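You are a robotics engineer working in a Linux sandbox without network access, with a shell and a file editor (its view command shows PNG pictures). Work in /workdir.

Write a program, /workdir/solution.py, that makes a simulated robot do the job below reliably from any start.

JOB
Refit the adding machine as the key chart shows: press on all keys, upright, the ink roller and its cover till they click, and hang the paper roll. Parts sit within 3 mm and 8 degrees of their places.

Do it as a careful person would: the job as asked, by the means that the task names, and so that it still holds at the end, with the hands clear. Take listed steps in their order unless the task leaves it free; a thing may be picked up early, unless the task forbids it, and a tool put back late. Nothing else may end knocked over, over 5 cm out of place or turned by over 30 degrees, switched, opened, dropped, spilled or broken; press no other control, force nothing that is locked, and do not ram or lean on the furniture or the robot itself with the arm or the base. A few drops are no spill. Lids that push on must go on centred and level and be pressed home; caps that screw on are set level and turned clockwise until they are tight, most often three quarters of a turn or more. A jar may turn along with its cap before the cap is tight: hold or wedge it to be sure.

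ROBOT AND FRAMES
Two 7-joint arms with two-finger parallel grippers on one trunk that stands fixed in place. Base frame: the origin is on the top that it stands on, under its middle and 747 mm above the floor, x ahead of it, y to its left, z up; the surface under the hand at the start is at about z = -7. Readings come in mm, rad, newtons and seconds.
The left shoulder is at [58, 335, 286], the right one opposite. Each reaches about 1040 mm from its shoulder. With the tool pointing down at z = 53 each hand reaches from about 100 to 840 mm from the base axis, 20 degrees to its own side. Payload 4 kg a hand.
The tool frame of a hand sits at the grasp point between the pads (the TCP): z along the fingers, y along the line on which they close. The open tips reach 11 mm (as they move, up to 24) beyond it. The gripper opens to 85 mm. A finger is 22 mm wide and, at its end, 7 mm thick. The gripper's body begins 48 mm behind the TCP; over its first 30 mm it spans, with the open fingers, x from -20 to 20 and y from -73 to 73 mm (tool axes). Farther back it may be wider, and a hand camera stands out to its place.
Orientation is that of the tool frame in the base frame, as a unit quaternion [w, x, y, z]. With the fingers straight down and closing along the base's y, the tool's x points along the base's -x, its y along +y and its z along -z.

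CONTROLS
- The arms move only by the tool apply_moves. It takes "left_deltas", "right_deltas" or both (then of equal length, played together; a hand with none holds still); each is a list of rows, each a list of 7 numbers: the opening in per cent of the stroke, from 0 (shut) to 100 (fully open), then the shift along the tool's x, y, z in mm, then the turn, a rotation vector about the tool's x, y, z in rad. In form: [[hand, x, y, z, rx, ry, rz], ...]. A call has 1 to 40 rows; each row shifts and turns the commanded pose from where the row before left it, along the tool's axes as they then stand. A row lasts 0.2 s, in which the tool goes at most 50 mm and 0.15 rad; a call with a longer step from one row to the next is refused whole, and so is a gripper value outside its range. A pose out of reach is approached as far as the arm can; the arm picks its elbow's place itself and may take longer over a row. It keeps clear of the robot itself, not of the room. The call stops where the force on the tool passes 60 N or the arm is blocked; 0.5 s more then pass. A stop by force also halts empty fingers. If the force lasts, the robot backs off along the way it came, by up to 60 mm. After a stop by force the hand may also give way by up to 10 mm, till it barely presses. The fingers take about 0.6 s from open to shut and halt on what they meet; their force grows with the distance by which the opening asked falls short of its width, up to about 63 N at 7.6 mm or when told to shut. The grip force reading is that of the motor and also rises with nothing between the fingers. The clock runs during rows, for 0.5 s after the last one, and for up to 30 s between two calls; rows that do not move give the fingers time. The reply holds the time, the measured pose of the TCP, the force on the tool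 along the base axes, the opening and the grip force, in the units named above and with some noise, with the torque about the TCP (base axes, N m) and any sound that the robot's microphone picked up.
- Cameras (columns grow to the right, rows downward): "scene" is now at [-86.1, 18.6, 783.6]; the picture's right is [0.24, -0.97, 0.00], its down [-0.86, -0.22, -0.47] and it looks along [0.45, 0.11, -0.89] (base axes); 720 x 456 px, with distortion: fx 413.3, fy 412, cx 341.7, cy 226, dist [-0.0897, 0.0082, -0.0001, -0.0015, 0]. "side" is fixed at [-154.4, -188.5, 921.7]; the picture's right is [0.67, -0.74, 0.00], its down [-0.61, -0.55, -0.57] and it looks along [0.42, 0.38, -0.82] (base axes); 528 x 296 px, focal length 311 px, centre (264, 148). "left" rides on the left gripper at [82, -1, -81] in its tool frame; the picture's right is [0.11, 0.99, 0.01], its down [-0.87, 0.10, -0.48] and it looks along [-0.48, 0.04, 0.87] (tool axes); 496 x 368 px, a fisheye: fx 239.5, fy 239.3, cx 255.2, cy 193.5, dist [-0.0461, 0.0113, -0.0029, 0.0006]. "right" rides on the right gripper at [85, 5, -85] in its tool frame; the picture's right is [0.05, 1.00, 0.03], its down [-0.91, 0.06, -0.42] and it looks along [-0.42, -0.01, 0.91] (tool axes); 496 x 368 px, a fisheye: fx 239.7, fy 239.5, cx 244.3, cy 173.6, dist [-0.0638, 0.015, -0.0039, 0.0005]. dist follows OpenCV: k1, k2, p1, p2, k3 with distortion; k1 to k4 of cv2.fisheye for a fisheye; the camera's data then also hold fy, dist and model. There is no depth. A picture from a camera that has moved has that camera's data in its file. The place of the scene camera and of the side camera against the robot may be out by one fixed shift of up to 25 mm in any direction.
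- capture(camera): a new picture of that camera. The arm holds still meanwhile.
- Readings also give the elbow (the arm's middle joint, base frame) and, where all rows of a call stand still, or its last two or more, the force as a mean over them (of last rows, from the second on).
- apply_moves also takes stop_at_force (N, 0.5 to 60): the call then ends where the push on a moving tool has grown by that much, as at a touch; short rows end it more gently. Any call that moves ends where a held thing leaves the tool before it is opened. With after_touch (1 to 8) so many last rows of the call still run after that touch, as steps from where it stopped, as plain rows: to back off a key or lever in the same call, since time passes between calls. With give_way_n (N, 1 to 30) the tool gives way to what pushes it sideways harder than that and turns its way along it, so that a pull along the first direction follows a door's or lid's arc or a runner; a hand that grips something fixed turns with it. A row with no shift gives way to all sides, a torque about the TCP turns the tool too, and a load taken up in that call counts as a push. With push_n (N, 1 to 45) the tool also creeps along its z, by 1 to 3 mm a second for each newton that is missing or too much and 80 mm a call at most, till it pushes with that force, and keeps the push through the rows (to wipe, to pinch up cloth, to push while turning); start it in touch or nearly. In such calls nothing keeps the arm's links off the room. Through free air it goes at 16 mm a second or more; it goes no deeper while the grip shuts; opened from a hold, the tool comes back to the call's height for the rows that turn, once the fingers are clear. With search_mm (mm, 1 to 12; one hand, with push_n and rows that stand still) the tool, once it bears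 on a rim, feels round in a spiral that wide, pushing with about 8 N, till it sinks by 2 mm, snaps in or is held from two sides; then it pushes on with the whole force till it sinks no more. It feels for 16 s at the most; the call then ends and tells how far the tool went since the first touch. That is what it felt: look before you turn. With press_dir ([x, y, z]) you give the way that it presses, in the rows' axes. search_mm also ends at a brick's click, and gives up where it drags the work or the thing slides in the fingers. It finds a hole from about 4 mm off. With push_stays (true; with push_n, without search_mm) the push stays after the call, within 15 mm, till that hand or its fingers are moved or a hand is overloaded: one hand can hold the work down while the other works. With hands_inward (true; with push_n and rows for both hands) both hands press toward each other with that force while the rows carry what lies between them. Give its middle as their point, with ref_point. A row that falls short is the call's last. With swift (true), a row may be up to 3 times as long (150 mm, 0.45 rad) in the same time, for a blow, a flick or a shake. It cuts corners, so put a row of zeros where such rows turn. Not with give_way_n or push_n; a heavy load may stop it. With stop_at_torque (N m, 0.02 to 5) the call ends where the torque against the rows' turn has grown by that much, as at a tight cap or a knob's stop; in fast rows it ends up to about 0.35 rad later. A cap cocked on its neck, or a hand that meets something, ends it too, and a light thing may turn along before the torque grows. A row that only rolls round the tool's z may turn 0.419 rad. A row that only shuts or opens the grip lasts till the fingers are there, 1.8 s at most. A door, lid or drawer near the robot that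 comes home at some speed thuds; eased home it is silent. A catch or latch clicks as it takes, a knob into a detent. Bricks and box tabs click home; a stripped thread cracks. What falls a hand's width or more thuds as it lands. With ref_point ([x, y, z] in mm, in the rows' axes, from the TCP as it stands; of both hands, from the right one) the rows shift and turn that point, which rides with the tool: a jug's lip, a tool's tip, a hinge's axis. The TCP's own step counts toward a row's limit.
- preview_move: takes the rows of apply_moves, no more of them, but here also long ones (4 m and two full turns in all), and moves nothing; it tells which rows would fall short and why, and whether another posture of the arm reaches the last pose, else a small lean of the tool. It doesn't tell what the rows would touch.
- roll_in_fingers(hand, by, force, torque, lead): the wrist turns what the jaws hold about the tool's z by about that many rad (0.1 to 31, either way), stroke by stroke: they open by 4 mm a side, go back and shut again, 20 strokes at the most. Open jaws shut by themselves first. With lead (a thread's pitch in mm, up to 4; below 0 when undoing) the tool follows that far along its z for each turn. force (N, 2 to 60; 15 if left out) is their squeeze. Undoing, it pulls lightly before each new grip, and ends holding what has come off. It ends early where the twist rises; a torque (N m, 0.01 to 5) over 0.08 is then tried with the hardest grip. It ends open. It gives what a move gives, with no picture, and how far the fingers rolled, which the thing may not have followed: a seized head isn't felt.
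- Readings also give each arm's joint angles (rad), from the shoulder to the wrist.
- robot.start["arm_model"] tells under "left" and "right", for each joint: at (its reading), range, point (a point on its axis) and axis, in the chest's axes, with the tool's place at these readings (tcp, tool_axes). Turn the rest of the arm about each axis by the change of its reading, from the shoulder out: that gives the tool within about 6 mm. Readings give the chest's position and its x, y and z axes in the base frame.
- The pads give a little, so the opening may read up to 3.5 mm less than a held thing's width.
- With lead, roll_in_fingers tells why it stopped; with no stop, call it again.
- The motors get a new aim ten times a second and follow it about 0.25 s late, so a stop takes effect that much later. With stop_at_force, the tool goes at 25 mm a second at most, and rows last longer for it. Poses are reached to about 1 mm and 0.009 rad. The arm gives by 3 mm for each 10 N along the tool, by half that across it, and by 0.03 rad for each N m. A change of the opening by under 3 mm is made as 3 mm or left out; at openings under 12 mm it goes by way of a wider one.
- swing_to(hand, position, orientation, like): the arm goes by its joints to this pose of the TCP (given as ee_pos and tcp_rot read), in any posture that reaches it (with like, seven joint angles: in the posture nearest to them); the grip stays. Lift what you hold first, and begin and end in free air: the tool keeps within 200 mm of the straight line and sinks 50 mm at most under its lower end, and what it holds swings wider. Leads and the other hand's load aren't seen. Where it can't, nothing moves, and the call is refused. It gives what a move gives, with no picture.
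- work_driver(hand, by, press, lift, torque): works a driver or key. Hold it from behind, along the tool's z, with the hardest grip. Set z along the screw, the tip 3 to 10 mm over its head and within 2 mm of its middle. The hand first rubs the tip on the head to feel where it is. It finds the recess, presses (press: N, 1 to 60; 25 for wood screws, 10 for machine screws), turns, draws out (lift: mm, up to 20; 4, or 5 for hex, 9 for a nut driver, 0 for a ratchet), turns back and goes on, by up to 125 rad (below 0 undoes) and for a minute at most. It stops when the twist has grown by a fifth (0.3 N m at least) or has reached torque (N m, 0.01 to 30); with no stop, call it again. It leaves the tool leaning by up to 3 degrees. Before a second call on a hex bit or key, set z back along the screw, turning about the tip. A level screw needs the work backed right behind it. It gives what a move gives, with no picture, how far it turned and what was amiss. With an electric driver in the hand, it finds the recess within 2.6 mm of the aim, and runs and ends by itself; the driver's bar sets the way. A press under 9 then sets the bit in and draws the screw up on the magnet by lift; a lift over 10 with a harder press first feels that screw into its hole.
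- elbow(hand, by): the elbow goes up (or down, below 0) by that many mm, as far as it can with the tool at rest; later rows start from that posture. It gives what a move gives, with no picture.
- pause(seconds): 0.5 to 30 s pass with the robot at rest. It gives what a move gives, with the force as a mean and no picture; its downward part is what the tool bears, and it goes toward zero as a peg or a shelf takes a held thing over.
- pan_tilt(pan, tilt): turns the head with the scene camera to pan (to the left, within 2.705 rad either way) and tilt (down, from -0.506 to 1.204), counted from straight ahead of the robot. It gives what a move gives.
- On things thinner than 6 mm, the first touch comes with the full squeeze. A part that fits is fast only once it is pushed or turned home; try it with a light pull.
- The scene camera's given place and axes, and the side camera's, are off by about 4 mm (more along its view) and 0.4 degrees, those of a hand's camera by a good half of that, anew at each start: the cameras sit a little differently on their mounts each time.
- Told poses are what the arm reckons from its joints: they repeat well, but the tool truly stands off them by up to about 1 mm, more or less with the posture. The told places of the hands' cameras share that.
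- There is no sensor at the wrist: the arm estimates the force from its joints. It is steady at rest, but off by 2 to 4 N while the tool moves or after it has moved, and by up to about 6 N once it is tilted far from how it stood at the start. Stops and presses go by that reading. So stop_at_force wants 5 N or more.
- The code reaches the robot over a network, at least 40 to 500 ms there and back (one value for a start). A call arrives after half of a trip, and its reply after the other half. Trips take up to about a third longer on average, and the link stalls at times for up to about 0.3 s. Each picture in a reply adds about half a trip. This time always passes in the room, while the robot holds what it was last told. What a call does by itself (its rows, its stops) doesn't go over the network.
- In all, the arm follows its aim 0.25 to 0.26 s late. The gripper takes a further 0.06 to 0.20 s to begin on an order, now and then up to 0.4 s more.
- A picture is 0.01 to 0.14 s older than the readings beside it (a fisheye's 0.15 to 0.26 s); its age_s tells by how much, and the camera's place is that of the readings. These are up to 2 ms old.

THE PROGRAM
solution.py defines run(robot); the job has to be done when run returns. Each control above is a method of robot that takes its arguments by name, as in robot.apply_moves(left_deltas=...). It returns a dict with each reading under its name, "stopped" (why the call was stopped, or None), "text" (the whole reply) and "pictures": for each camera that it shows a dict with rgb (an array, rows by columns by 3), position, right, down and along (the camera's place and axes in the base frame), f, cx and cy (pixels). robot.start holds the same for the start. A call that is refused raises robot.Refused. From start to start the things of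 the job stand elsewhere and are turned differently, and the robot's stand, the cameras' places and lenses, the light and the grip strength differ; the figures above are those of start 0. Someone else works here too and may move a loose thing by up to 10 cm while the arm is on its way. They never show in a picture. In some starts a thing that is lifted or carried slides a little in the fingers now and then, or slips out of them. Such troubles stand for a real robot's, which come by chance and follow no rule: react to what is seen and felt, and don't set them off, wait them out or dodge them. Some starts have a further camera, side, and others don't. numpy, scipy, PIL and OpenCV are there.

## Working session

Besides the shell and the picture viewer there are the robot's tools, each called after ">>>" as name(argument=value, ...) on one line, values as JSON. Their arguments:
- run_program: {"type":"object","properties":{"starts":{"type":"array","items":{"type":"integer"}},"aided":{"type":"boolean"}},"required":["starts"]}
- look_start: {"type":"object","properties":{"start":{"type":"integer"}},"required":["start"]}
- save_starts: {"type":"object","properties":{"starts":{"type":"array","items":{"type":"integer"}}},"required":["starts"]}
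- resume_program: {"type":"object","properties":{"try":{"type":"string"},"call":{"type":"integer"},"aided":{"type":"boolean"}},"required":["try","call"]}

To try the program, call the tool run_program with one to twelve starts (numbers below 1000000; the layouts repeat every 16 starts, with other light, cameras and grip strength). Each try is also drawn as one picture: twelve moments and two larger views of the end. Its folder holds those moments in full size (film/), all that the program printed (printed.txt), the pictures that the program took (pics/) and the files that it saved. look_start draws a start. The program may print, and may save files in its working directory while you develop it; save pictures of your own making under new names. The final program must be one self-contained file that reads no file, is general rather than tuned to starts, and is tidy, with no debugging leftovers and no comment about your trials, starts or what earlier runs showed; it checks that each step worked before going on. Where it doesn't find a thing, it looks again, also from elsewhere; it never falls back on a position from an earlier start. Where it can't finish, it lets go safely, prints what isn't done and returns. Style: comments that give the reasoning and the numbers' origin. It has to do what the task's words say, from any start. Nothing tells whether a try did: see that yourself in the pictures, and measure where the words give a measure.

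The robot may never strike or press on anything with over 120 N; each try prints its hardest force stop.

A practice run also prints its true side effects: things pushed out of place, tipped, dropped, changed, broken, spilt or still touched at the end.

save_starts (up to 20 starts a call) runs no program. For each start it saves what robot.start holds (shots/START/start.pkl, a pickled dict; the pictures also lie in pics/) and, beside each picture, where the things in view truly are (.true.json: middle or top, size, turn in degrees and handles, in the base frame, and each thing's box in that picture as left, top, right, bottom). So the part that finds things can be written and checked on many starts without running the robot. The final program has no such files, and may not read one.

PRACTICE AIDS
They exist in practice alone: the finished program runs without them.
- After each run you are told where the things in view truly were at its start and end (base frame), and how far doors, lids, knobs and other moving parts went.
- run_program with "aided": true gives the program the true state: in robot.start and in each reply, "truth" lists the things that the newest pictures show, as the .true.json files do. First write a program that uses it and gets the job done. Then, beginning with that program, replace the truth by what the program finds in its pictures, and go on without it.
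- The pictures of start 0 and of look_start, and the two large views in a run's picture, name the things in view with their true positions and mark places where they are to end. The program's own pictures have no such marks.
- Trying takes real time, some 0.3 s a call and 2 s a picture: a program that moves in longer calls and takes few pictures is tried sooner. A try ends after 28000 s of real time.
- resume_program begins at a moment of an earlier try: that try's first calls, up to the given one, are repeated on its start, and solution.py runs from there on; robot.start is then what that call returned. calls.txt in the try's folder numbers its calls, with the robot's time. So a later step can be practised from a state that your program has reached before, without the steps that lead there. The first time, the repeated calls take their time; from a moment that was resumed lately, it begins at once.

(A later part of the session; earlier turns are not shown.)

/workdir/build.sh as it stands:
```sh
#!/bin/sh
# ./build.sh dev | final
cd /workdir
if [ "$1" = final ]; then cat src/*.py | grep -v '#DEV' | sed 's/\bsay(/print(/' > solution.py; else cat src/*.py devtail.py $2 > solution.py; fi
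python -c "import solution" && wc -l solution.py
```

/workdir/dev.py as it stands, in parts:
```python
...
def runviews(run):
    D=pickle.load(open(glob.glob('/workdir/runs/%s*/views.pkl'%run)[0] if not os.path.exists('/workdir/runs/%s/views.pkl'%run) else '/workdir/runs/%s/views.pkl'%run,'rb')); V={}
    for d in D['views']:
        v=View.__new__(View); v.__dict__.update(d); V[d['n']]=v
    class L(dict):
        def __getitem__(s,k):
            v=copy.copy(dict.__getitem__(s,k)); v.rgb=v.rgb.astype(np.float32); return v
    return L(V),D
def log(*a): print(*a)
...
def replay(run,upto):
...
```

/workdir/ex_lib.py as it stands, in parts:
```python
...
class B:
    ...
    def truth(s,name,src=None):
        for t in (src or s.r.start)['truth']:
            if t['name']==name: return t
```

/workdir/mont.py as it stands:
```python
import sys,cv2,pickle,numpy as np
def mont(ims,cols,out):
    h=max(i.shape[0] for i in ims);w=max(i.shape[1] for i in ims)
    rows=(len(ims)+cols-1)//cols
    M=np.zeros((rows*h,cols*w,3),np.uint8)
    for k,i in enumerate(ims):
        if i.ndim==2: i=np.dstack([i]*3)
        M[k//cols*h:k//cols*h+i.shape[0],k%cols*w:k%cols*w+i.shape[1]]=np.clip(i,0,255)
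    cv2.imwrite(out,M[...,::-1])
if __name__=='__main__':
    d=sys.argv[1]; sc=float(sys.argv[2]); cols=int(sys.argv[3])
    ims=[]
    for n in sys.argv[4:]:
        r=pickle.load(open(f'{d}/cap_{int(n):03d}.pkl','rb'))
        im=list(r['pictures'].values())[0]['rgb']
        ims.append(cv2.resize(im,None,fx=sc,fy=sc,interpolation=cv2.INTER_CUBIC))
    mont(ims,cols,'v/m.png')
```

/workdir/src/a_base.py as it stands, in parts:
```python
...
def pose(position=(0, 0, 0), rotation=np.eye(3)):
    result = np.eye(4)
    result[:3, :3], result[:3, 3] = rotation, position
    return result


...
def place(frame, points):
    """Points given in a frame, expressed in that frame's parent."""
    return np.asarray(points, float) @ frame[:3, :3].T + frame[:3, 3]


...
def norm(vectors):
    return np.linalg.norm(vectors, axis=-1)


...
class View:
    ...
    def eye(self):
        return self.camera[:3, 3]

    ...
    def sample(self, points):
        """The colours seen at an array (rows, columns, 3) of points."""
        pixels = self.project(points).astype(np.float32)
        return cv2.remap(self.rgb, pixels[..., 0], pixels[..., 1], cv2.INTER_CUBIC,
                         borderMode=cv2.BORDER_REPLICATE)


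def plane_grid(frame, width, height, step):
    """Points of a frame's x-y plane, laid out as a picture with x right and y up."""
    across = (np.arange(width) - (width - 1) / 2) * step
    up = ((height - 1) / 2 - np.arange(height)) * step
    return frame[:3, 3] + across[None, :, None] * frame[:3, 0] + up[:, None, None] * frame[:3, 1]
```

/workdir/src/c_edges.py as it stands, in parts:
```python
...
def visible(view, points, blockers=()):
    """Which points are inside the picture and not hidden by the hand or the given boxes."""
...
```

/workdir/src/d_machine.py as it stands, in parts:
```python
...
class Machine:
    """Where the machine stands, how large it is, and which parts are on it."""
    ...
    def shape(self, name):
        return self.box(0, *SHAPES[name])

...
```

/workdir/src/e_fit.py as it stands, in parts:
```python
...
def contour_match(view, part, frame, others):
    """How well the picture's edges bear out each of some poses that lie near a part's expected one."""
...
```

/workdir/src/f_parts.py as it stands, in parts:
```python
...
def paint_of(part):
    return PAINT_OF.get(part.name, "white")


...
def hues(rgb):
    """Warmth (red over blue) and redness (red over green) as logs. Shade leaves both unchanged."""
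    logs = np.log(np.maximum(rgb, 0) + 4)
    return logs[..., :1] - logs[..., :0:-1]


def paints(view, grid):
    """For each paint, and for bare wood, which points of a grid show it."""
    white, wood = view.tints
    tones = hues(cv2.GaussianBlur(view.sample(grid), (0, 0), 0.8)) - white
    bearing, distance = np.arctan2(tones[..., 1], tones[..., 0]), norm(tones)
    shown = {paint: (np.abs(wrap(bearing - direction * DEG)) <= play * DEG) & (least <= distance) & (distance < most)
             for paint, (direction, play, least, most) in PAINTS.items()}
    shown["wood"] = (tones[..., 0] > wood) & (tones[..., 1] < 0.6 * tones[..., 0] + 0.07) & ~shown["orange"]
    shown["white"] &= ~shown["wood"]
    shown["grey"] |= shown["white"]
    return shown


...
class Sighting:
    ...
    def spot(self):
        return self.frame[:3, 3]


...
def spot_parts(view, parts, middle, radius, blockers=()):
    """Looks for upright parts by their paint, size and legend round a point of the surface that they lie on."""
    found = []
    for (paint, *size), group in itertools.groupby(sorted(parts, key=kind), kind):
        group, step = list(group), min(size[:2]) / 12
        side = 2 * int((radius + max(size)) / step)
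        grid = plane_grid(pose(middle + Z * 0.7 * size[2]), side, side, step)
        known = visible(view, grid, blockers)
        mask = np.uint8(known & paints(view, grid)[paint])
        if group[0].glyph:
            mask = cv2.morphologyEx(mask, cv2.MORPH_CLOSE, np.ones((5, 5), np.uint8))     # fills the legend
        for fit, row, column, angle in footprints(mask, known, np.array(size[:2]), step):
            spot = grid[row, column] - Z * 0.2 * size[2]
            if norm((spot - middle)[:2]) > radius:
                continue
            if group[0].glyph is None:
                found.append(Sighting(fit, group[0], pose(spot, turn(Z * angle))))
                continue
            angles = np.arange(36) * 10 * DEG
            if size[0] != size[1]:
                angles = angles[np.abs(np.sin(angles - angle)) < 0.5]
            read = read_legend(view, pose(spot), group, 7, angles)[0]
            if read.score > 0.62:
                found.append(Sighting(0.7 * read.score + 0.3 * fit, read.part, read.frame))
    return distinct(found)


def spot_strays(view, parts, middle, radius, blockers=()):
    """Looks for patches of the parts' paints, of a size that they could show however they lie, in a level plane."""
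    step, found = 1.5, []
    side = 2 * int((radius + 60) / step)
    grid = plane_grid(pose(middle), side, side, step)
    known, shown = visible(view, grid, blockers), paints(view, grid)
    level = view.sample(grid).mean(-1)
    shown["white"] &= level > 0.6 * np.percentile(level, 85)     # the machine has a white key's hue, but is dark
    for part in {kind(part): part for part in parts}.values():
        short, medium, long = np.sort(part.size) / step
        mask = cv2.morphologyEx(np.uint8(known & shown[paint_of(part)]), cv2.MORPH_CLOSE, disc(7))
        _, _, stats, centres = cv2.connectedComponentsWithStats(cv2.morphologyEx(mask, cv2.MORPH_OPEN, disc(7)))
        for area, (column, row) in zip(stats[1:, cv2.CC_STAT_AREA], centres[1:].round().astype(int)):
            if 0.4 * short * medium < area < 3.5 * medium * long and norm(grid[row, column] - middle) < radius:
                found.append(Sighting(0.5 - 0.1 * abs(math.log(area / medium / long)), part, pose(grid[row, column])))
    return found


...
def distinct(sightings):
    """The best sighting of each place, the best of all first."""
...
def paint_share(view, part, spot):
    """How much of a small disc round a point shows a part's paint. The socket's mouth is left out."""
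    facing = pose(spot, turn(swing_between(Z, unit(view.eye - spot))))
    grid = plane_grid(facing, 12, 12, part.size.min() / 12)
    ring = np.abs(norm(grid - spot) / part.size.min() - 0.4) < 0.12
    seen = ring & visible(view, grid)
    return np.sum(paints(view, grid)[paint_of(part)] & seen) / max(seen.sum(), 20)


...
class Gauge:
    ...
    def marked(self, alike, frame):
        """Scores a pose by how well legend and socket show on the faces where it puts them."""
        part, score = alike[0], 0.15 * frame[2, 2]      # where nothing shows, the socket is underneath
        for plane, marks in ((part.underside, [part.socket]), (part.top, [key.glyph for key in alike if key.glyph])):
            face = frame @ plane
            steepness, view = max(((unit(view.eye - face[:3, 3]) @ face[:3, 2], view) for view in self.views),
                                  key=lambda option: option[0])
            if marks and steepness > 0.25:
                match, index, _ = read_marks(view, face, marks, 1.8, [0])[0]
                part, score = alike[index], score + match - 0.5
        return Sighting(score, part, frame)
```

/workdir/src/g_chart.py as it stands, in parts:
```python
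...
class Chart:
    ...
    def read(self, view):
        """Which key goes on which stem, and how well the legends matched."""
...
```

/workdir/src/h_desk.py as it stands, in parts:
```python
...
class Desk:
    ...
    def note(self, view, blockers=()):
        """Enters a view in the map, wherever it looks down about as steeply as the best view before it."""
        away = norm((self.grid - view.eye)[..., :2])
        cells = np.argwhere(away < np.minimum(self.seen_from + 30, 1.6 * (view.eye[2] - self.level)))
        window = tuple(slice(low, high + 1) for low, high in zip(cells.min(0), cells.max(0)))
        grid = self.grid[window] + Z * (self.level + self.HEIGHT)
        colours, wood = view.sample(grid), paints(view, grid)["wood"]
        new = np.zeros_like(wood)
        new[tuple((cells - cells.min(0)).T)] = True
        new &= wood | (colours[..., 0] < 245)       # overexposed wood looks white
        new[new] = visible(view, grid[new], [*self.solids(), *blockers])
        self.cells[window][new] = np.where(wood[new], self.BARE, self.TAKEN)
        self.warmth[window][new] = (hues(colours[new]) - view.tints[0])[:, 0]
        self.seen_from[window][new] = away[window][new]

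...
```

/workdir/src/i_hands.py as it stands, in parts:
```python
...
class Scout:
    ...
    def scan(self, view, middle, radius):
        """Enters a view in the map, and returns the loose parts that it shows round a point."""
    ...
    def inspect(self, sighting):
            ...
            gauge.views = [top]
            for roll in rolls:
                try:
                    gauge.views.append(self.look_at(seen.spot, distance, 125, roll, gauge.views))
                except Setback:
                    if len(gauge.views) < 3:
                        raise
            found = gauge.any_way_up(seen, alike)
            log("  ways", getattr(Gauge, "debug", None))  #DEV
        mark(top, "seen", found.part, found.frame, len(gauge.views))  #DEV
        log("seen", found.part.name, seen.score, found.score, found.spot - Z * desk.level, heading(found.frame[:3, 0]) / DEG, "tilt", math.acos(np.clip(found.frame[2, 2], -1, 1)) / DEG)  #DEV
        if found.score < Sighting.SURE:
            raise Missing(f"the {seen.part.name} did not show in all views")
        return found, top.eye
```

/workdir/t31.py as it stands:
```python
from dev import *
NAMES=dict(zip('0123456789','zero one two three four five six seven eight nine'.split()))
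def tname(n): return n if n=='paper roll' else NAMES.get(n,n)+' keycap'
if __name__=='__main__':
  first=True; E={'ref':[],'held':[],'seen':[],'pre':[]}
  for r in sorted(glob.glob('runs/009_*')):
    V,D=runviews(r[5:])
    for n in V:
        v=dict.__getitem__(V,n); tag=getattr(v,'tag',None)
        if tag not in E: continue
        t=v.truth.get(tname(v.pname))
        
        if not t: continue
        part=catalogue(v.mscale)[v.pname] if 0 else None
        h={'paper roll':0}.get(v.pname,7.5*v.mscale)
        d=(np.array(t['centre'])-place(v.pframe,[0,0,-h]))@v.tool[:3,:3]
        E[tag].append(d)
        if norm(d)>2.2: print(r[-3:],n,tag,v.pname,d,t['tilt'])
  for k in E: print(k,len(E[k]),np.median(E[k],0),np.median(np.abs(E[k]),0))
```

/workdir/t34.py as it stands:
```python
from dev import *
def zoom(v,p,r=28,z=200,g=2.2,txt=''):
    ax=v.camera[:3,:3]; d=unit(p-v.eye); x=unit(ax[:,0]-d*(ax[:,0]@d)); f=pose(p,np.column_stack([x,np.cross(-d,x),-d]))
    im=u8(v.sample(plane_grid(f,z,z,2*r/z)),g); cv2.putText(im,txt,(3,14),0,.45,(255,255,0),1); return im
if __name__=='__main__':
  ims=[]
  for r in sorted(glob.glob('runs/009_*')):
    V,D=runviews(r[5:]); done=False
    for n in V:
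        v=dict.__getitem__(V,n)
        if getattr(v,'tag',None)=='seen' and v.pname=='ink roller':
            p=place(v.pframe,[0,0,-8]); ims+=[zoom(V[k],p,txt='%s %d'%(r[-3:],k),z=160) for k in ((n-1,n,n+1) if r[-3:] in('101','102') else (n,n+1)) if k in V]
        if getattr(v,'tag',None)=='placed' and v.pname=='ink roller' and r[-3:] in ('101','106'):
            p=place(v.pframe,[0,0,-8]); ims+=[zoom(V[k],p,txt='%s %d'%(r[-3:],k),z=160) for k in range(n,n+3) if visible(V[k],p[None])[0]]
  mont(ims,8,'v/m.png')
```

View /workdir/v/m.png

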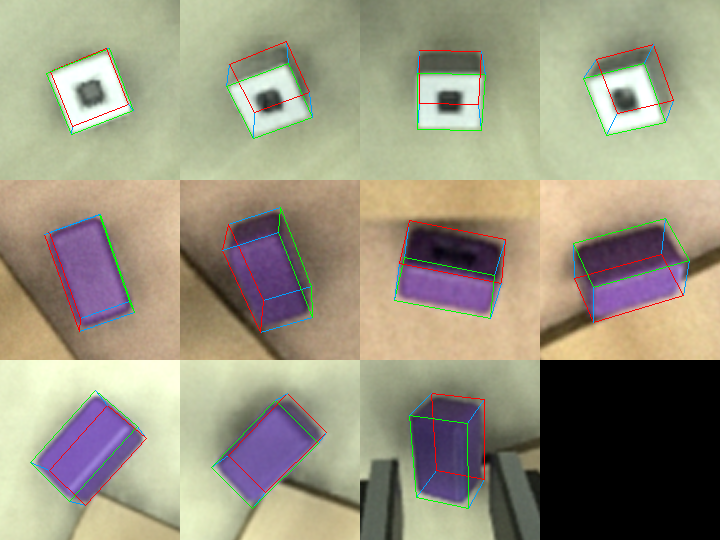

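```bash
cd /workdir && python - <<'EOF'
import re
p='src/f_parts.py'; s=open(p).read()
s=s.replace("""        part, score = alike[0], 0.15 * frame[2, 2]      # where nothing shows, the socket is underneath
""","""        part, score = alike[0], 0.02 * frame[2, 2]      # where nothing shows, the socket is underneath
""")
s=s.replace("""                part, score = alike[index], score + match - 0.5
""","""                # Mere shading on a blank face correlates by up to 0.6, which is where this turns negative.
                part, score = alike[index], score - math.log(1 - max(match, 0) ** 2) - 0.5
""")
open(p,'w').write(s)
EOF
python t41.py; cat > t42.py <<'EOF'
from dev import *
for run in sys.argv[1:]:
    job,V=replay(run,29); job.sightings=[]
    t=time.time()
    for n in V:
        if n>29: break
        v=V[n]
        if v.tints is None: continue
        mid=v.eye+(job.desk.level-v.eye[2])*v.camera[:3,2]/v.camera[2,2]
        mid=v.eye*[1,1,0]+0.5*(mid-v.eye)*[1,1,0]
        job.sightings=distinct(job.sightings+job.scan(v,mid,190))
    print(run,'%.0fs'%(time.time()-t),len(job.sightings),[(s.part.name[:5], round(float(s.score), 2))+((*s.spot.round().astype(int).tolist(),) if s.score<.8 else ()) for s in job.sightings])
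EOF
python t42.py 009_start101 009_start103 009_start108 009_start99
```

```text
009_start111 1 1.9772727272727273 [235.61 -42.84   1.64] [-0. -0. -1.] level -4.987313614165661 3.4798800945281982 [(2.61, -1), (0.48, 1), (0.43, 1), (0.36, 1), (-0.29, 0), (-0.32, 0)] {'seven keycap': ([235.0, -44.0, 1.0], 180)}
009_start101 ink roller 1.3255813953488371 [ 285.76 -115.44    6.42] [-0.  1. -0.] level -1.3427888614283918 2.5754024982452393 [(0.2, 0), (0.02, 1), (-0.15, 0), (-0.52, -1)] {'seven keycap': ([271.0, 173.0, 38.0], 0)}
009_start102 ink roller 2.0 [ 233.75 -113.11    5.46] [-0.02 -0.41  0.91] level -4.8407113488349385 2.011009693145752 [(0.02, 1), (0.01, 0), (-0.42, 0), (-0.45, -1)] {'seven keycap': ([296.0, 141.0, 32.0], 0)}
009_start101 36s 36 [('clear', 0.97), ('divid', 0.97), ('plus', 0.97), ('times', 0.96), ('3', 0.96), ('minus', 0.96), ('equal', 0.95), ('4', 0.95), ('2', 0.95), ('point', 0.95), ('1', 0.94), ('5', 0.93), ('7', 0.93), ('0', 0.93), ('9', 0.93), ('8', 0.92), ('cover', 0.9), ('paper', 0.89), ('ink r', 0.88), ('6', 0.87), ('0', 0.5, 390, 189, 46), ('point', 0.49, 233, 170, 46), ('paper', 0.49, 352, 110, 46), ('0', 0.47, 265, 115, 46), ('point', 0.46, 493, 225, 11), ('0', 0.46, 292, 59, 46), ('point', 0.46, 251, 62, 46), ('cover', 0.45, 95, 366, 11), ('point', 0.45, 111, 305, 11), ('point', 0.44, 462, -518, 11), ('point', 0.44, 206, 87, 46), ('point', 0.42, 203, 62, 46), ('point', 0.41, 247, 140, 46), ('paper', 0.41, 231, 90, 46), ('point', 0.4, 196, 111, 46), ('cover', 0.36, 112, -329, 11)]
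009_start103 34s 28 [('plus', 0.99), ('clear', 0.99), ('divid', 0.98), ('2', 0.97), ('5', 0.97), ('divid', 0.97), ('point', 0.96), ('minus', 0.96), ('7', 0.96), ('9', 0.96), ('4', 0.96), ('1', 0.96), ('3', 0.96), ('0', 0.95), ('8', 0.95), ('6', 0.95), ('paper', 0.95), ('ink r', 0.93), ('equal', 0.93), ('cover', 0.91), ('paper', 0.54, 467, -482, 21), ('point', 0.47, 207, 254, 39), ('point', 0.46, 227, 205, 39), ('point', 0.46, 235, 95, 39), ('paper', 0.46, 247, 184, 39), ('cover', 0.43, 96, -353, 4), ('cover', 0.43, 409, 189, 39), ('cover', 0.36, 111, 337, 4)]
009_start108 38s 23 [('clear', 0.98), ('0', 0.98), ('1', 0.97), ('times', 0.97), ('plus', 0.97), ('divid', 0.96), ('minus', 0.96), ('4', 0.96), ('8', 0.96), ('7', 0.96), ('3', 0.96), ('9', 0.96), ('6', 0.96), ('ink r', 0.96), ('equal', 0.95), ('5', 0.95), ('2', 0.95), ('cover', 0.9), ('paper', 0.89), ('7', 0.64, 478, 314, 4), ('point', 0.49, 471, 256, 5), ('cover', 0.37, 111, 331, 5), ('cover', 0.37, 112, -331, 5)]
009_start99 17s 10 [('minus', 0.97), ('ink r', 0.96), ('2', 0.96), ('equal', 0.96), ('cover', 0.88), ('5', 0.85), ('paper', 0.84), ('8', 0.64, 121, -333, 12), ('cover', 0.45, 95, -342, 12), ('cover', 0.4, 340, 0, 47)]
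```

```bash
cd /workdir && cat > t42.py <<'EOF'
from dev import *
from t34 import zoom
ims=[]
for run in sys.argv[1:]:
    job,V=replay(run,29); job.sightings=[]
    t=time.time()
    for n in V:
        if n>29: break
        v=V[n]
        if v.tints is None: continue
        job.machine.frame=v.mframe
        mid=v.eye+(job.desk.level-v.eye[2])*v.camera[:3,2]/v.camera[2,2]
        mid=v.eye*[1,1,0]+0.5*(mid-v.eye)*[1,1,0]
        for s in job.scan(v,mid,190):
            if s.score<.8: ims.append(zoom(v,s.spot,45,120,1.3,'%d %s'%(n,s.part.name[:5])))
mont(ims[:40],8,'v/m.png')
EOF
python t42.py 009_start101 009_start103
```

```text
(no output)
```

View /workdir/v/m.png

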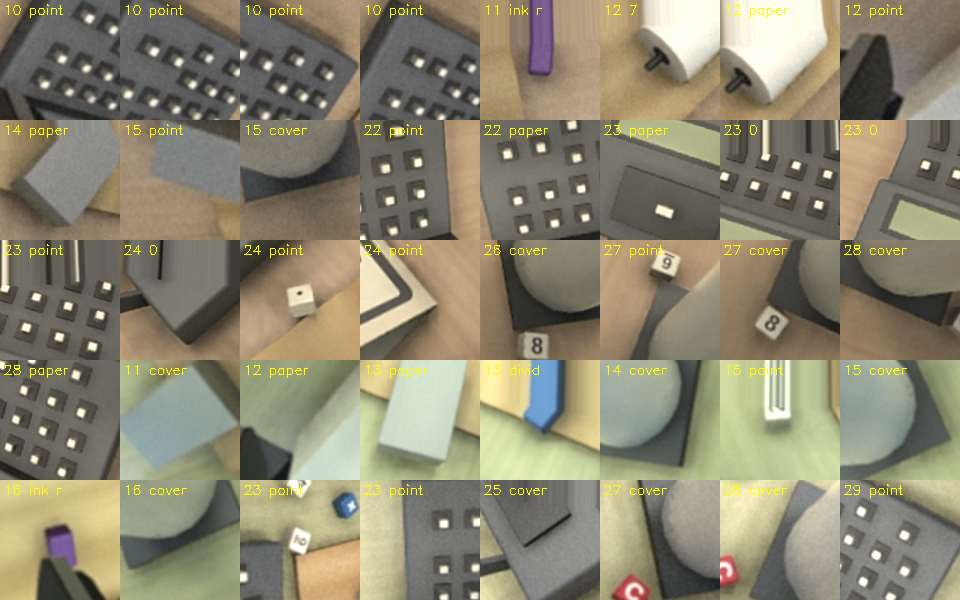

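```bash
cd /workdir && cat > t43.py <<'EOF'
from dev import *
from t31 import tname
for r in sorted(glob.glob('runs/009_*')):
    V,D=runviews(r[5:]); K=[];B=[];C=[];R=[]
    cover=[dict.__getitem__(V,n).pframe for n in V if getattr(dict.__getitem__(V,n),'pname',None)=='cover' and dict.__getitem__(V,n).tag=='seen']
    for n in list(V)[:60]:
        v=V[n]
        if v.tints is None: continue
        m=Machine(v.mframe,v.mscale)
        g=plane_grid(pose([*v.eye[:2],m.frame[2,3]]),60,60,8); k=visible(v,g)&paints(v,g)['wood']
        if k.sum()<30: continue
        w=np.median(v.sample(g).mean(-1)[k])
        pts=place(m.frame,m.scale*np.array([[x,y,29 if y<15 else 45] for x in(-70,-37.5,-12.5,12.5,37.5,70) for y in (-87,-62,-37,-12,10,65,125)]))
        s=visible(v,pts+Z,[m.shape('hump')])&(norm((pts-v.eye)[:,:2])<200)
        if s.any(): B+=list(v.sample(pts[None])[0].mean(-1)[s]/w)
        for nm in '123456789':
            t=v.truth.get(tname(nm))
            if t:
                p=np.array(t['centre'])+7*Z
                if visible(v,p[None],[m.shape('hump'),m.shape('deck')])[0] and norm((p-v.eye)[:2])<200: K.append(np.percentile(v.sample(plane_grid(pose(p),12,12,1)).mean(-1),80)/w)
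        if cover:
            p=cover[0][:3,3]
            if visible(v,p[None],[m.shape('hump'),m.shape('deck')])[0] and norm((p-v.eye)[:2])<200: C.append(np.median(v.sample(plane_grid(pose(p),12,12,1)).mean(-1))/w)
    print(r[-3:],'body',np.percentile(B,[50,95,100]),'key',np.percentile(K,[0,5,20,50]),'cover',np.percentile(C,[0,50,100]) if C else '')
EOF
python t43.py
```

```text
101 body [0.62 0.87 1.2 ] key [1.07 1.31 1.39 1.57] cover 
102 body [0.59 0.77 1.69] key [0.65 0.79 1.31 1.48] cover [0.85 0.92 0.96]
103 body [0.56 0.78 1.97] key [0.53 0.84 1.23 1.51] cover [0.86 0.97 1.14]
104 body [0.64 0.85 2.02] key [1.25 1.44 1.58 1.71] cover [1.02 1.1  1.15]
105 body [0.69 0.83 1.67] key [0.72 0.97 1.45 1.66] cover [0.88 1.06 1.23]
106 body [0.52 0.84 1.05] key [0.33 0.56 1.1  1.27] cover [0.74 0.9  1.05]
107 body [0.66 0.85 1.37] key [0.64 0.82 1.25 1.46] cover [0.87 0.97 1.13]
108 body [0.55 0.76 1.66] key [0.53 0.84 1.37 1.51] cover 
109 body [0.56 0.75 1.44] key [0.65 1.17 1.39 1.54] cover [1.01 1.03 1.04]Traceback (most recent call last):
  File "/workdir/t43.py", line 24, in <module>
    print(r[-3:],'body',np.percentile(B,[50,95,100]),'key',np.percentile(K,[0,5,20,50]),'cover',np.percentile(C,[0,50,100]) if C else '')
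                        ~~~~~~~~~~~~~^^^^^^^^^^^^^^^
    return _quantile_unchecked(
        a, q, axis, out, overwrite_input, method, keepdims, weights)
    return _ureduce(a,
                    func=_quantile_ureduce_func,
    ...<5 lines>...
                    overwrite_input=overwrite_input,
                    method=method)
    r = func(a, **kwargs)
    result = _quantile(arr,
                       quantiles=q,
    ...<2 lines>...
                       out=out,
                       weights=wgt)
    slices_having_nans = np.isnan(arr[-1, ...])
                                  ~~~^^^^^^^^^
IndexError: index -1 is out of bounds for axis 0 with size 0
```

```bash
cd /workdir && grep -n "paints(" src/*.py && python - <<'EOF'
import re
p='src/f_parts.py'; s=open(p).read()
s=s.replace('''def paints(view, grid):
    """For each paint, and for bare wood, which points of a grid show it."""
    white, wood = view.tints
    tones = hues(cv2.GaussianBlur(view.sample(grid), (0, 0), 0.8)) - white
''','''def paints(view, picture):
    """For each paint, and for bare wood, where a picture taken from a view shows it."""
    white, wood = view.tints
    tones = hues(cv2.GaussianBlur(picture, (0, 0), 0.8)) - white
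''')
s=s.replace("mask = np.uint8(known & paints(view, grid)[paint])","mask = np.uint8(known & paints(view, view.sample(grid))[paint])")
s=s.replace('''    known, shown = visible(view, grid, blockers), paints(view, grid)
    level = view.sample(grid).mean(-1)
    shown["white"] &= level > 0.6 * np.percentile(level, 85)     # the machine has a white key's hue, but is dark
''','''    known, picture = visible(view, grid, blockers), view.sample(grid)
    shown = paints(view, picture)
    # The machine and the robot's feet have the hues of white and grey parts, but at most 0.9 and 0.6 of wood's light.
    light = picture.mean(-1) / np.median([*view.rgb[paints(view, view.rgb)["wood"]][::50].mean(-1), view.rgb.mean()])
    shown["white"] &= light > 0.98
    shown["grey"] &= light > 0.68
''')
s=s.replace("return np.sum(paints(view, grid)[paint_of(part)] & seen)","return np.sum(paints(view, view.sample(grid))[paint_of(part)] & seen)")
open(p,'w').write(s)
p='src/h_desk.py'; s=open(p).read()
s=s.replace('''        colours, wood = view.sample(grid), paints(view, grid)["wood"]
''','''        colours = view.sample(grid)
        wood = paints(view, colours)["wood"]
''')
open(p,'w').write(s)
EOF
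python t42.py 009_start101 009_start103 009_start105; ./build.sh dev
```

```text
src/f_parts.py:99:def paints(view, grid):
src/f_parts.py:181:        mask = np.uint8(known & paints(view, grid)[paint])
src/f_parts.py:205:    known, shown = visible(view, grid, blockers), paints(view, grid)
src/f_parts.py:238:    return np.sum(paints(view, grid)[paint_of(part)] & seen) / max(seen.sum(), 20)
src/h_desk.py:63:        colours, wood = view.sample(grid), paints(view, grid)["wood"]
2211 solution.py
```

View /workdir/v/m.png

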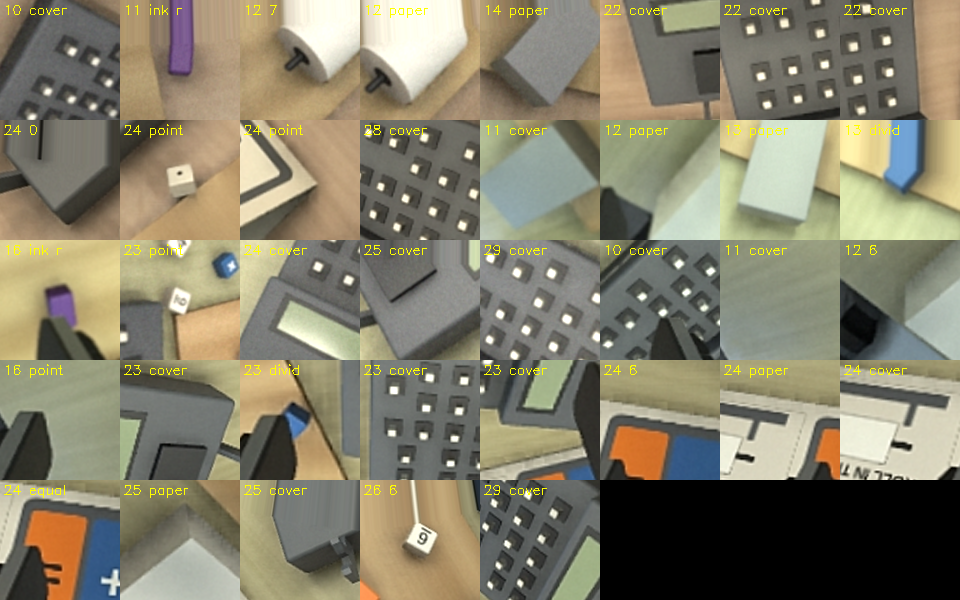

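```bash
cd /workdir && sed -i 's/shown\["grey"\] &= light > 0.68/shown["grey"] \&= light > 0.72/' src/f_parts.py && python - <<'EOF'
p='/workdir/src/i_hands.py'; s=open(p).read()
s=s.replace('''            log("  ways", getattr(Gauge, "debug", None))  #DEV
''','''            log("  ways", getattr(Gauge, "debug", None), np.array([contour_match(v, found.part, found.frame, [found.frame])[0] for v in gauge.views]))  #DEV
''')
open(p,'w').write(s)
EOF
./build.sh dev
```

```text
2211 solution.py
```

>>> run_program(starts=[101,102,99,108], aided=true)

```text
start 101: the program ran to its end; ended at 1167 s after 559 calls; force stops 0; side effects: none; picture: runs/011_start101/film.png
truly, at the start (base frame, mm): adding machine middle [311.0, 122.0, 39.0], turned -89.0 degrees; paper roll middle [406.0, -201.0, 30.0], turned -90.0 degrees; seven keycap middle [287.0, 388.0, 13.0], turned 176.0 degrees; eight keycap middle [105.0, 398.0, 5.0], turned 167.0 degrees; nine keycap middle [284.0, 437.0, 13.0], turned -139.0 degrees; divide keycap middle [286.0, -227.0, 13.0], turned -83.0 degrees; clear keycap middle [418.0, 427.0, 13.0], turned -19.0 degrees; four keycap middle [204.0, 456.0, 13.0], turned 141.0 degrees; five keycap middle [229.0, 373.0, 13.0], turned -67.0 degrees; six keycap middle [117.0, 273.0, 5.0], turned 2.0 degrees; times keycap middle [332.0, 423.0, 13.0], turned 93.0 degrees; minus keycap middle [290.0, 336.0, 13.0], turned 8.0 degrees; one keycap middle [235.0, 425.0, 13.0], turned -126.0 degrees; two keycap middle [151.0, -251.0, 5.0], turned -2.0 degrees; three keycap middle [249.0, -263.0, 13.0], turned 83.0 degrees; plus keycap middle [214.0, -159.0, 13.0], turned 66.0 degrees
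truly, at the end (base frame, mm): adding machine middle [311.0, 122.0, 39.0], turned -89.0 degrees; paper roll middle [406.0, -201.0, 30.0], turned -90.0 degrees; seven keycap middle [282.0, -15.0, 5.0], turned 177.0 degrees; eight keycap middle [105.0, 398.0, 5.0], turned 167.0 degrees; nine keycap middle [272.0, 122.0, 38.0], turned -90.0 degrees; divide keycap middle [286.0, -227.0, 13.0], turned -83.0 degrees; clear keycap middle [272.0, 71.0, 38.0], turned -89.0 degrees; four keycap middle [246.0, 172.0, 38.0], turned -90.0 degrees; five keycap middle [246.0, 147.0, 38.0], turned -90.0 degrees; six keycap middle [117.0, 273.0, 5.0], turned 2.0 degrees; times keycap middle [247.0, 96.0, 38.0], turned -90.0 degrees; minus keycap middle [247.0, 70.0, 38.0], turned -89.0 degrees; one keycap middle [123.0, 48.0, 5.0], turned -103.0 degrees; two keycap middle [151.0, -251.0, 5.0], turned -2.0 degrees; three keycap middle [249.0, -263.0, 13.0], turned 83.0 degrees; plus keycap middle [208.0, 95.0, 38.0], turned -89.0 degrees
Stopped: the 6 could not be set down.
Not fitted: 0, 1, 2, 3, 6, 7, 8, point, divide, ink roller, cover, paper roll.

start 102: the program ran to its end; ended at 1576 s after 865 calls; force stops 0; side effects: none; picture: runs/011_start102/film.png
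truly, at the start (base frame, mm): adding machine middle [332.0, 93.0, 34.0], turned -91.0 degrees; paper roll middle [430.0, -182.0, 24.0], turned 85.0 degrees; seven keycap middle [406.0, 267.0, 1.0], turned -178.0 degrees; eight keycap middle [158.0, 322.0, 1.0], turned 149.0 degrees; nine keycap middle [201.0, 291.0, 1.0], turned 149.0 degrees; divide keycap middle [195.0, 410.0, 1.0], turned 127.0 degrees; clear keycap middle [241.0, 266.0, 5.0], turned 98.0 degrees; four keycap middle [184.0, 366.0, 1.0], turned -88.0 degrees; five keycap middle [169.0, -184.0, 1.0], turned -143.0 degrees; six keycap middle [336.0, -159.0, 9.0], turned 148.0 degrees; times keycap middle [268.0, -295.0, 9.0], turned -128.0 degrees; minus keycap middle [338.0, 381.0, 9.0], turned -69.0 degrees; one keycap middle [164.0, 274.0, 1.0], turned 94.0 degrees; two keycap middle [310.0, 416.0, 9.0], turned -140.0 degrees; three keycap middle [445.0, 384.0, 9.0], turned -144.0 degrees; plus keycap middle [361.0, -232.0, 9.0], turned -20.0 degrees
truly, at the end (base frame, mm): adding machine middle [332.0, 93.0, 34.0], turned -91.0 degrees; paper roll middle [430.0, -182.0, 24.0], turned 85.0 degrees; seven keycap middle [295.0, 142.0, 32.0], turned -91.0 degrees; eight keycap middle [295.0, 118.0, 32.0], turned -91.0 degrees; nine keycap middle [294.0, 94.0, 32.0], turned -91.0 degrees; divide keycap middle [294.0, 69.0, 32.0], turned -91.0 degrees; clear keycap middle [294.0, 45.0, 32.0], turned -90.0 degrees; four keycap middle [271.0, 143.0, 32.0], turned -90.0 degrees; five keycap middle [270.0, 118.0, 32.0], turned -91.0 degrees; six keycap middle [270.0, 94.0, 32.0], turned -91.0 degrees; times keycap middle [270.0, 70.0, 32.0], turned -91.0 degrees; minus keycap middle [269.0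, 45.0, 32.0], turned -91.0 degrees; one keycap middle [246.0, 143.0, 32.0], turned -91.0 degrees; two keycap middle [246.0, 119.0, 32.0], turned -92.0 degrees; three keycap middle [246.0, 94.0, 32.0], turned -90.0 degrees; plus keycap middle [233.0, 70.0, 32.0], turned -90.0 degrees
Stopped: the ink roller could not be set down.
Not fitted: ink roller, cover, paper roll.

start 99: the program ran to its end; ended at 1499 s after 819 calls; force stops 0; side effects: none; picture: runs/011_start99/film.png
truly, at the start (base frame, mm): adding machine middle [336.0, 84.0, 39.0], turned -117.0 degrees; paper roll middle [346.0, -245.0, 29.0], turned 77.0 degrees; seven keycap middle [358.0, 385.0, 12.0], turned 98.0 degrees; eight keycap middle [205.0, 403.0, 4.0], turned 95.0 degrees; nine keycap middle [223.0, 332.0, 4.0], turned -130.0 degrees; divide keycap middle [446.0, 223.0, 12.0], turned -177.0 degrees; clear keycap middle [250.0, 415.0, 4.0], turned -107.0 degrees; four keycap middle [305.0, 357.0, 12.0], turned -94.0 degrees; five keycap middle [127.0, -276.0, 10.0], turned 53.0 degrees; six keycap middle [190.0, 251.0, 4.0], turned -10.0 degrees; times keycap middle [296.0, 330.0, 12.0], turned 6.0 degrees; minus keycap middle [118.0, -229.0, 4.0], turned -102.0 degrees; one keycap middle [272.0, 261.0, 12.0], turned 151.0 degrees; two keycap middle [118.0, -188.0, 4.0], turned -93.0 degrees; three keycap middle [514.0, 390.0, 12.0], turned -127.0 degrees; plus keycap middle [469.0, 357.0, 12.0], turned 164.0 degrees
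truly, at the end (base frame, mm): adding machine middle [322.0, 90.0, 39.0], turned -116.0 degrees; paper roll middle [347.0, -245.0, 29.0], turned 77.0 degrees; seven keycap middle [309.0, 154.0, 37.0], turned -116.0 degrees; eight keycap middle [297.0, 131.0, 37.0], turned -116.0 degrees; nine keycap middle [286.0, 107.0, 37.0], turned -116.0 degrees; divide keycap middle [274.0, 84.0, 37.0], turned -115.0 degrees; clear keycap middle [263.0, 61.0, 37.0], turned -116.0 degrees; four keycap middle [285.0, 165.0, 37.0], turned -116.0 degrees; five keycap middle [119.0, -274.0, 8.0], turned 51.0 degrees; six keycap middle [263.0, 119.0, 37.0], turned -116.0 degrees; times keycap middle [251.0, 95.0, 37.0], turned -116.0 degrees; minus keycap middle [240.0, 72.0, 37.0], turned -116.0 degrees; one keycap middle [262.0, 177.0, 37.0], turned -116.0 degrees; two keycap middle [251.0, 153.0, 37.0], turned -116.0 degrees; three keycap middle [239.0, 130.0, 37.0], turned -118.0 degrees; plus keycap middle [216.0, 113.0, 37.0], turned -116.0 degrees
Stopped: the 5 could not be set down.
Not fitted: 5, equals, ink roller, cover, paper roll.

start 108: the program ran to its end; ended at 1781 s after 929 calls; force stops 0; side effects: none; picture: runs/011_start108/film.png
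truly, at the start (base frame, mm): adding machine middle [300.0, 67.0, 30.0], turned 62.0 degrees; paper roll middle [352.0, -199.0, 22.0], turned 84.0 degrees; seven keycap middle [420.0, 455.0, 7.0], turned 161.0 degrees; eight keycap middle [279.0, 306.0, 7.0], turned 9.0 degrees; nine keycap middle [228.0, 358.0, 7.0], turned -143.0 degrees; divide keycap middle [137.0, 393.0, -1.0], turned -88.0 degrees; clear keycap middle [254.0, -157.0, 7.0], turned -68.0 degrees; four keycap middle [326.0, 422.0, 7.0], turned -100.0 degrees; five keycap middle [149.0, -188.0, -1.0], turned -31.0 degrees; six keycap middle [408.0, 318.0, 7.0], turned 15.0 degrees; times keycap middle [159.0, 482.0, -1.0], turned 47.0 degrees; minus keycap middle [224.0, 287.0, 7.0], turned 87.0 degrees; one keycap middle [205.0, 485.0, -1.0], turned 125.0 degrees; two keycap middle [147.0, -243.0, -1.0], turned 84.0 degrees; three keycap middle [267.0, 379.0, 7.0], turned -145.0 degrees; plus keycap middle [262.0, -117.0, -1.0], turned 83.0 degrees
truly, at the end (base frame, mm): adding machine middle [300.0, 67.0, 30.0], turned 62.0 degrees; paper roll middle [352.0, -199.0, 22.0], turned 84.0 degrees; seven keycap middle [310.0, 9.0, 29.0], turned 62.0 degrees; eight keycap middle [321.0, 30.0, 29.0], turned 62.0 degrees; nine keycap middle [332.0, 50.0, 29.0], turned 63.0 degrees; divide keycap middle [343.0, 71.0, 29.0], turned 63.0 degrees; clear keycap middle [354.0, 91.0, 29.0], turned 63.0 degrees; four keycap middle [331.0, -2.0, 29.0], turned 62.0 degrees; five keycap middle [342.0, 19.0, 29.0], turned 62.0 degrees; six keycap middle [353.0, 39.0, 29.0], turned 62.0 degrees; times keycap middle [363.0, 60.0, 29.0], turned 62.0 degrees; minus keycap middle [374.0, 81.0, 29.0], turned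 62.0 degrees; one keycap middle [352.0, -13.0, 29.0], turned 62.0 degrees; two keycap middle [362.0, 8.0, 29.0], turned 62.0 degrees; three keycap middle [373.0, 29.0, 29.0], turned 62.0 degrees; plus keycap middle [394.0, 44.0, 29.0], turned 62.0 degrees
Stopped: the point could not be set down.
Not fitted: point, ink roller, cover, paper roll.
```

```bash
cd /workdir; for s in 101 102 99 108; do echo == $s; grep -E "SETBACK|set down|STOP|HEARD|ways|END|new|moved|Error" runs/011_start$s/log.txt | cut -c1-210 | head -22; done
```

```text
== 101
238 c101 p33    STOP stopped in row 9 (left hand): the force on the tool changed by as much as was asked; the commanded pose now lies on the row's line, as far along as the tool got
249 c107 p33    STOP stopped in row 7 (left hand): the force on the tool changed by as much as was asked; the commanded pose now lies on the row's line, as far along as the tool got
295 c130 p38    STOP stopped in row 9 (left hand): the force on the tool changed by as much as was asked; the commanded pose now lies on the row's line, as far along as the tool got
305 c136 p38    STOP stopped in row 6 (left hand): the force on the tool changed by as much as was asked; the commanded pose now lies on the row's line, as far along as the tool got
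307 c137 p38    STOP stopped in row 8 (left hand): the force on the tool changed by as much as was asked; the commanded pose now lies on the row's line, as far along as the tool got
350 c158 p42    STOP stopped in row 10 (left hand): the force on the tool changed by as much as was asked; the commanded pose now lies on the row's line, as far along as the tool got
352 c159 p42 set down minus True [0.15 0.12 7.44] [395.   305.     5.05] 0
394 c181 p47    STOP stopped in row 9 (left hand): the force on the tool changed by as much as was asked; the commanded pose now lies on the row's line, as far along as the tool got
405 c187 p47    STOP stopped in row 7 (left hand): the force on the tool changed by as much as was asked; the commanded pose now lies on the row's line, as far along as the tool got
408 c188 p47    STOP stopped in row 9 (left hand): the force on the tool changed by as much as was asked; the commanded pose now lies on the row's line, as far along as the tool got
456 c212 p52    STOP stopped in row 8 (left hand): the force on the tool changed by as much as was asked; the commanded pose now lies on the row's line, as far along as the tool got
467 c218 p52    STOP stopped in row 8 (left hand): the force on the tool changed by as much as was asked; the commanded pose now lies on the row's line, as far along as the tool got
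469 c219 p52    STOP stopped in row 7 (left hand): the force on the tool changed by as much as was asked; the commanded pose now lies on the row's line, as far along as the tool got
515 c243 p56    STOP stopped in row 13 (left hand): the force on the tool changed by as much as was asked; the commanded pose now lies on the row's line, as far along as the tool got
516 c244 p56 set down 4 True [ 0.53  0.02 -0.47] [283.   513.     5.45] 0
572 c274 p61    STOP stopped in row 8 (left hand): the force on the tool changed by as much as was asked; the commanded pose now lies on the row's line, as far along as the tool got
582 c280 p61    STOP stopped in row 6 (left hand): the force on the tool changed by as much as was asked; the commanded pose now lies on the row's line, as far along as the tool got
585 c281 p61    STOP stopped in row 8 (left hand): the force on the tool changed by as much as was asked; the commanded pose now lies on the row's line, as far along as the tool got
639 c309 p66    STOP stopped in row 7 (left hand): the force on the tool changed by as much as was asked; the commanded pose now lies on the row's line, as far along as the tool got
649 c315 p66    STOP stopped in row 7 (left hand): the force on the tool changed by as much as was asked; the commanded pose now lies on the row's line, as far along as the tool got
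652 c316 p66    STOP stopped in row 8 (left hand): the force on the tool changed by as much as was asked; the commanded pose now lies on the row's line, as far along as the tool got
691 c335 p70    STOP stopped in row 14 (left hand): the force on the tool changed by as much as was asked; the commanded pose now lies on the row's line, as far along as the tool got
== 102
226 c106 p33    STOP stopped in row 10 (left hand): the force on the tool changed by as much as was asked; the commanded pose now lies on the row's line, as far along as the tool got
235 c112 p33    STOP stopped in row 6 (left hand): the force on the tool changed by as much as was asked; the commanded pose now lies on the row's line, as far along as the tool got
268 c130 p37    STOP stopped in row 13 (left hand): the force on the tool changed by as much as was asked; the commanded pose now lies on the row's line, as far along as the tool got
270 c131 p37 set down point True [-0.3  -0.01  0.7 ] [315.   225.     1.71] 0
308 c154 p42    STOP stopped in row 9 (left hand): the force on the tool changed by as much as was asked; the commanded pose now lies on the row's line, as far along as the tool got
317 c160 p42    STOP stopped in row 6 (left hand): the force on the tool changed by as much as was asked; the commanded pose now lies on the row's line, as far along as the tool got
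319 c161 p42    STOP stopped in row 7 (left hand): the force on the tool changed by as much as was asked; the commanded pose now lies on the row's line, as far along as the tool got
358 c183 p46    STOP stopped in row 10 (left hand): the force on the tool changed by as much as was asked; the commanded pose now lies on the row's line, as far along as the tool got
359 c184 p46 set down divide True [ 0.51 -0.02  7.39] [347.  321.    1.4] 0
408 c211 p51    STOP stopped in row 9 (left hand): the force on the tool changed by as much as was asked; the commanded pose now lies on the row's line, as far along as the tool got
418 c217 p51    STOP stopped in row 7 (left hand): the force on the tool changed by as much as was asked; the commanded pose now lies on the row's line, as far along as the tool got
420 c218 p51    STOP stopped in row 8 (left hand): the force on the tool changed by as much as was asked; the commanded pose now lies on the row's line, as far along as the tool got
463 c244 p56    STOP stopped in row 7 (left hand): the force on the tool changed by as much as was asked; the commanded pose now lies on the row's line, as far along as the tool got
473 c250 p56    STOP stopped in row 7 (left hand): the force on the tool changed by as much as was asked; the commanded pose now lies on the row's line, as far along as the tool got
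512 c273 p60    STOP stopped in row 13 (left hand): the force on the tool changed by as much as was asked; the commanded pose now lies on the row's line, as far along as the tool got
513 c274 p60 set down 4 True [ 0.8  -0.06 -0.23] [379.   225.     1.41] 0
553 c299 p65    STOP stopped in row 8 (left hand): the force on the tool changed by as much as was asked; the commanded pose now lies on the row's line, as far along as the tool got
563 c305 p65    STOP stopped in row 8 (left hand): the force on the tool changed by as much as was asked; the commanded pose now lies on the row's line, as far along as the tool got
606 c330 p70    STOP stopped in row 8 (left hand): the force on the tool changed by as much as was asked; the commanded pose now lies on the row's line, as far along as the tool got
615 c336 p70    STOP stopped in row 6 (left hand): the force on the tool changed by as much as was asked; the commanded pose now lies on the row's line, as far along as the tool got
656 c361 p74    STOP stopped in row 13 (left hand): the force on the tool changed by as much as was asked; the commanded pose now lies on the row's line, as far along as the tool got
658 c362 p74 set down 8 True [ 0.42 -0.23 -0.51] [139.    65.     1.28] 0
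== 99
215 c99 p33    STOP stopped in row 10 (left hand): the force on the tool changed by as much as was asked; the commanded pose now lies on the row's line, as far along as the tool got
217 c100 p33 set down clear True [-0.26  0.58  6.85] [411.  353.    5.1] 0
252 c122 p38    STOP stopped in row 10 (left hand): the force on the tool changed by as much as was asked; the commanded pose now lies on the row's line, as far along as the tool got
261 c128 p38    STOP stopped in row 7 (left hand): the force on the tool changed by as much as was asked; the commanded pose now lies on the row's line, as far along as the tool got
313 c155 p43    STOP stopped in row 9 (left hand): the force on the tool changed by as much as was asked; the commanded pose now lies on the row's line, as far along as the tool got
322 c161 p43    STOP stopped in row 7 (left hand): the force on the tool changed by as much as was asked; the commanded pose now lies on the row's line, as far along as the tool got
359 c182 p47    STOP stopped in row 11 (left hand): the force on the tool changed by as much as was asked; the commanded pose now lies on the row's line, as far along as the tool got
360 c183 p47 set down times True [-0.12 -0.05  7.07] [459.   289.     5.24] 0
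403 c208 p52    STOP stopped in row 9 (left hand): the force on the tool changed by as much as was asked; the commanded pose now lies on the row's line, as far along as the tool got
412 c214 p52    STOP stopped in row 7 (left hand): the force on the tool changed by as much as was asked; the commanded pose now lies on the row's line, as far along as the tool got
446 c230 p54 SETBACK the left arm fell short of a pose [ 118.3 -229.2  240.1] 28.70 
501 c260 p59    STOP stopped in row 9 (left hand): the force on the tool changed by as much as was asked; the commanded pose now lies on the row's line, as far along as the tool got
510 c266 p59    STOP stopped in row 7 (left hand): the force on the tool changed by as much as was asked; the commanded pose now lies on the row's line, as far along as the tool got
544 c286 p63    STOP stopped in row 13 (left hand): the force on the tool changed by as much as was asked; the commanded pose now lies on the row's line, as far along as the tool got
545 c287 p63 set down 1 True [ 0.49 -0.45 -1.3 ] [203.     1.     5.01] 0
585 c311 p68    STOP stopped in row 9 (left hand): the force on the tool changed by as much as was asked; the commanded pose now lies on the row's line, as far along as the tool got
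594 c317 p68    STOP stopped in row 6 (left hand): the force on the tool changed by as much as was asked; the commanded pose now lies on the row's line, as far along as the tool got
598 c320 p69 SETBACK the equals is not where it was seen [ 183.9 -104.6   74.1] 85.00 
603 c323 p70   new [('equals', 0.92, 175, -240, 9)]
647 c345 p75    STOP stopped in row 10 (left hand): the force on the tool changed by as much as was asked; the commanded pose now lies on the row's line, as far along as the tool got
657 c351 p75    STOP stopped in row 7 (left hand): the force on the tool changed by as much as was asked; the commanded pose now lies on the row's line, as far along as the tool got
699 c377 p80    STOP stopped in row 10 (left hand): the force on the tool changed by as much as was asked; the commanded pose now lies on the row's line, as far along as the tool got
== 108
226 c96 p33    STOP stopped in row 13 (left hand): the force on the tool changed by as much as was asked; the commanded pose now lies on the row's line, as far along as the tool got
228 c97 p33 set down 8 True [ 1.24 -0.98 -0.58] [315.   209.    -0.08] 0
273 c124 p38    STOP stopped in row 10 (left hand): the force on the tool changed by as much as was asked; the commanded pose now lies on the row's line, as far along as the tool got
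283 c130 p38    STOP stopped in row 7 (left hand): the force on the tool changed by as much as was asked; the commanded pose now lies on the row's line, as far along as the tool got
285 c131 p38    STOP stopped in row 8 (left hand): the force on the tool changed by as much as was asked; the commanded pose now lies on the row's line, as far along as the tool got
300 c142 p38 SETBACK the left arm fell short of a pose [146.6 360.2 128.7] 85.10 
346 c168 p43    STOP stopped in row 10 (left hand): the force on the tool changed by as much as was asked; the commanded pose now lies on the row's line, as far along as the tool got
356 c174 p43    STOP stopped in row 7 (left hand): the force on the tool changed by as much as was asked; the commanded pose now lies on the row's line, as far along as the tool got
402 c199 p48    STOP stopped in row 8 (left hand): the force on the tool changed by as much as was asked; the commanded pose now lies on the row's line, as far along as the tool got
412 c205 p48    STOP stopped in row 9 (left hand): the force on the tool changed by as much as was asked; the commanded pose now lies on the row's line, as far along as the tool got
463 c233 p53    STOP stopped in row 9 (left hand): the force on the tool changed by as much as was asked; the commanded pose now lies on the row's line, as far along as the tool got
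473 c239 p53    STOP stopped in row 9 (left hand): the force on the tool changed by as much as was asked; the commanded pose now lies on the row's line, as far along as the tool got
500 c254 p56 SETBACK the times has been moved [164.9 487.9  38.9] 26.90 
506 c258 p57   new [('times', 0.95, 94, 443, 3)]
553 c282 p61    STOP stopped in row 13 (left hand): the force on the tool changed by as much as was asked; the commanded pose now lies on the row's line, as far along as the tool got
554 c283 p61 set down times True [-0.09 -0.09  0.25] [363.   177.    -0.62] 0
595 c306 p66    STOP stopped in row 10 (left hand): the force on the tool changed by as much as was asked; the commanded pose now lies on the row's line, as far along as the tool got
605 c312 p66    STOP stopped in row 7 (left hand): the force on the tool changed by as much as was asked; the commanded pose now lies on the row's line, as far along as the tool got
652 c337 p70    STOP stopped in row 11 (left hand): the force on the tool changed by as much as was asked; the commanded pose now lies on the row's line, as far along as the tool got
653 c338 p70 set down 1 True [-0.38 -0.04  6.95] [347.   305.    -0.11] 0
699 c365 p75    STOP stopped in row 10 (left hand): the force on the tool changed by as much as was asked; the commanded pose now lies on the row's line, as far along as the tool got
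709 c371 p75    STOP stopped in row 7 (left hand): the force on the tool changed by as much as was asked; the commanded pose now lies on the row's line, as far along as the tool got
```

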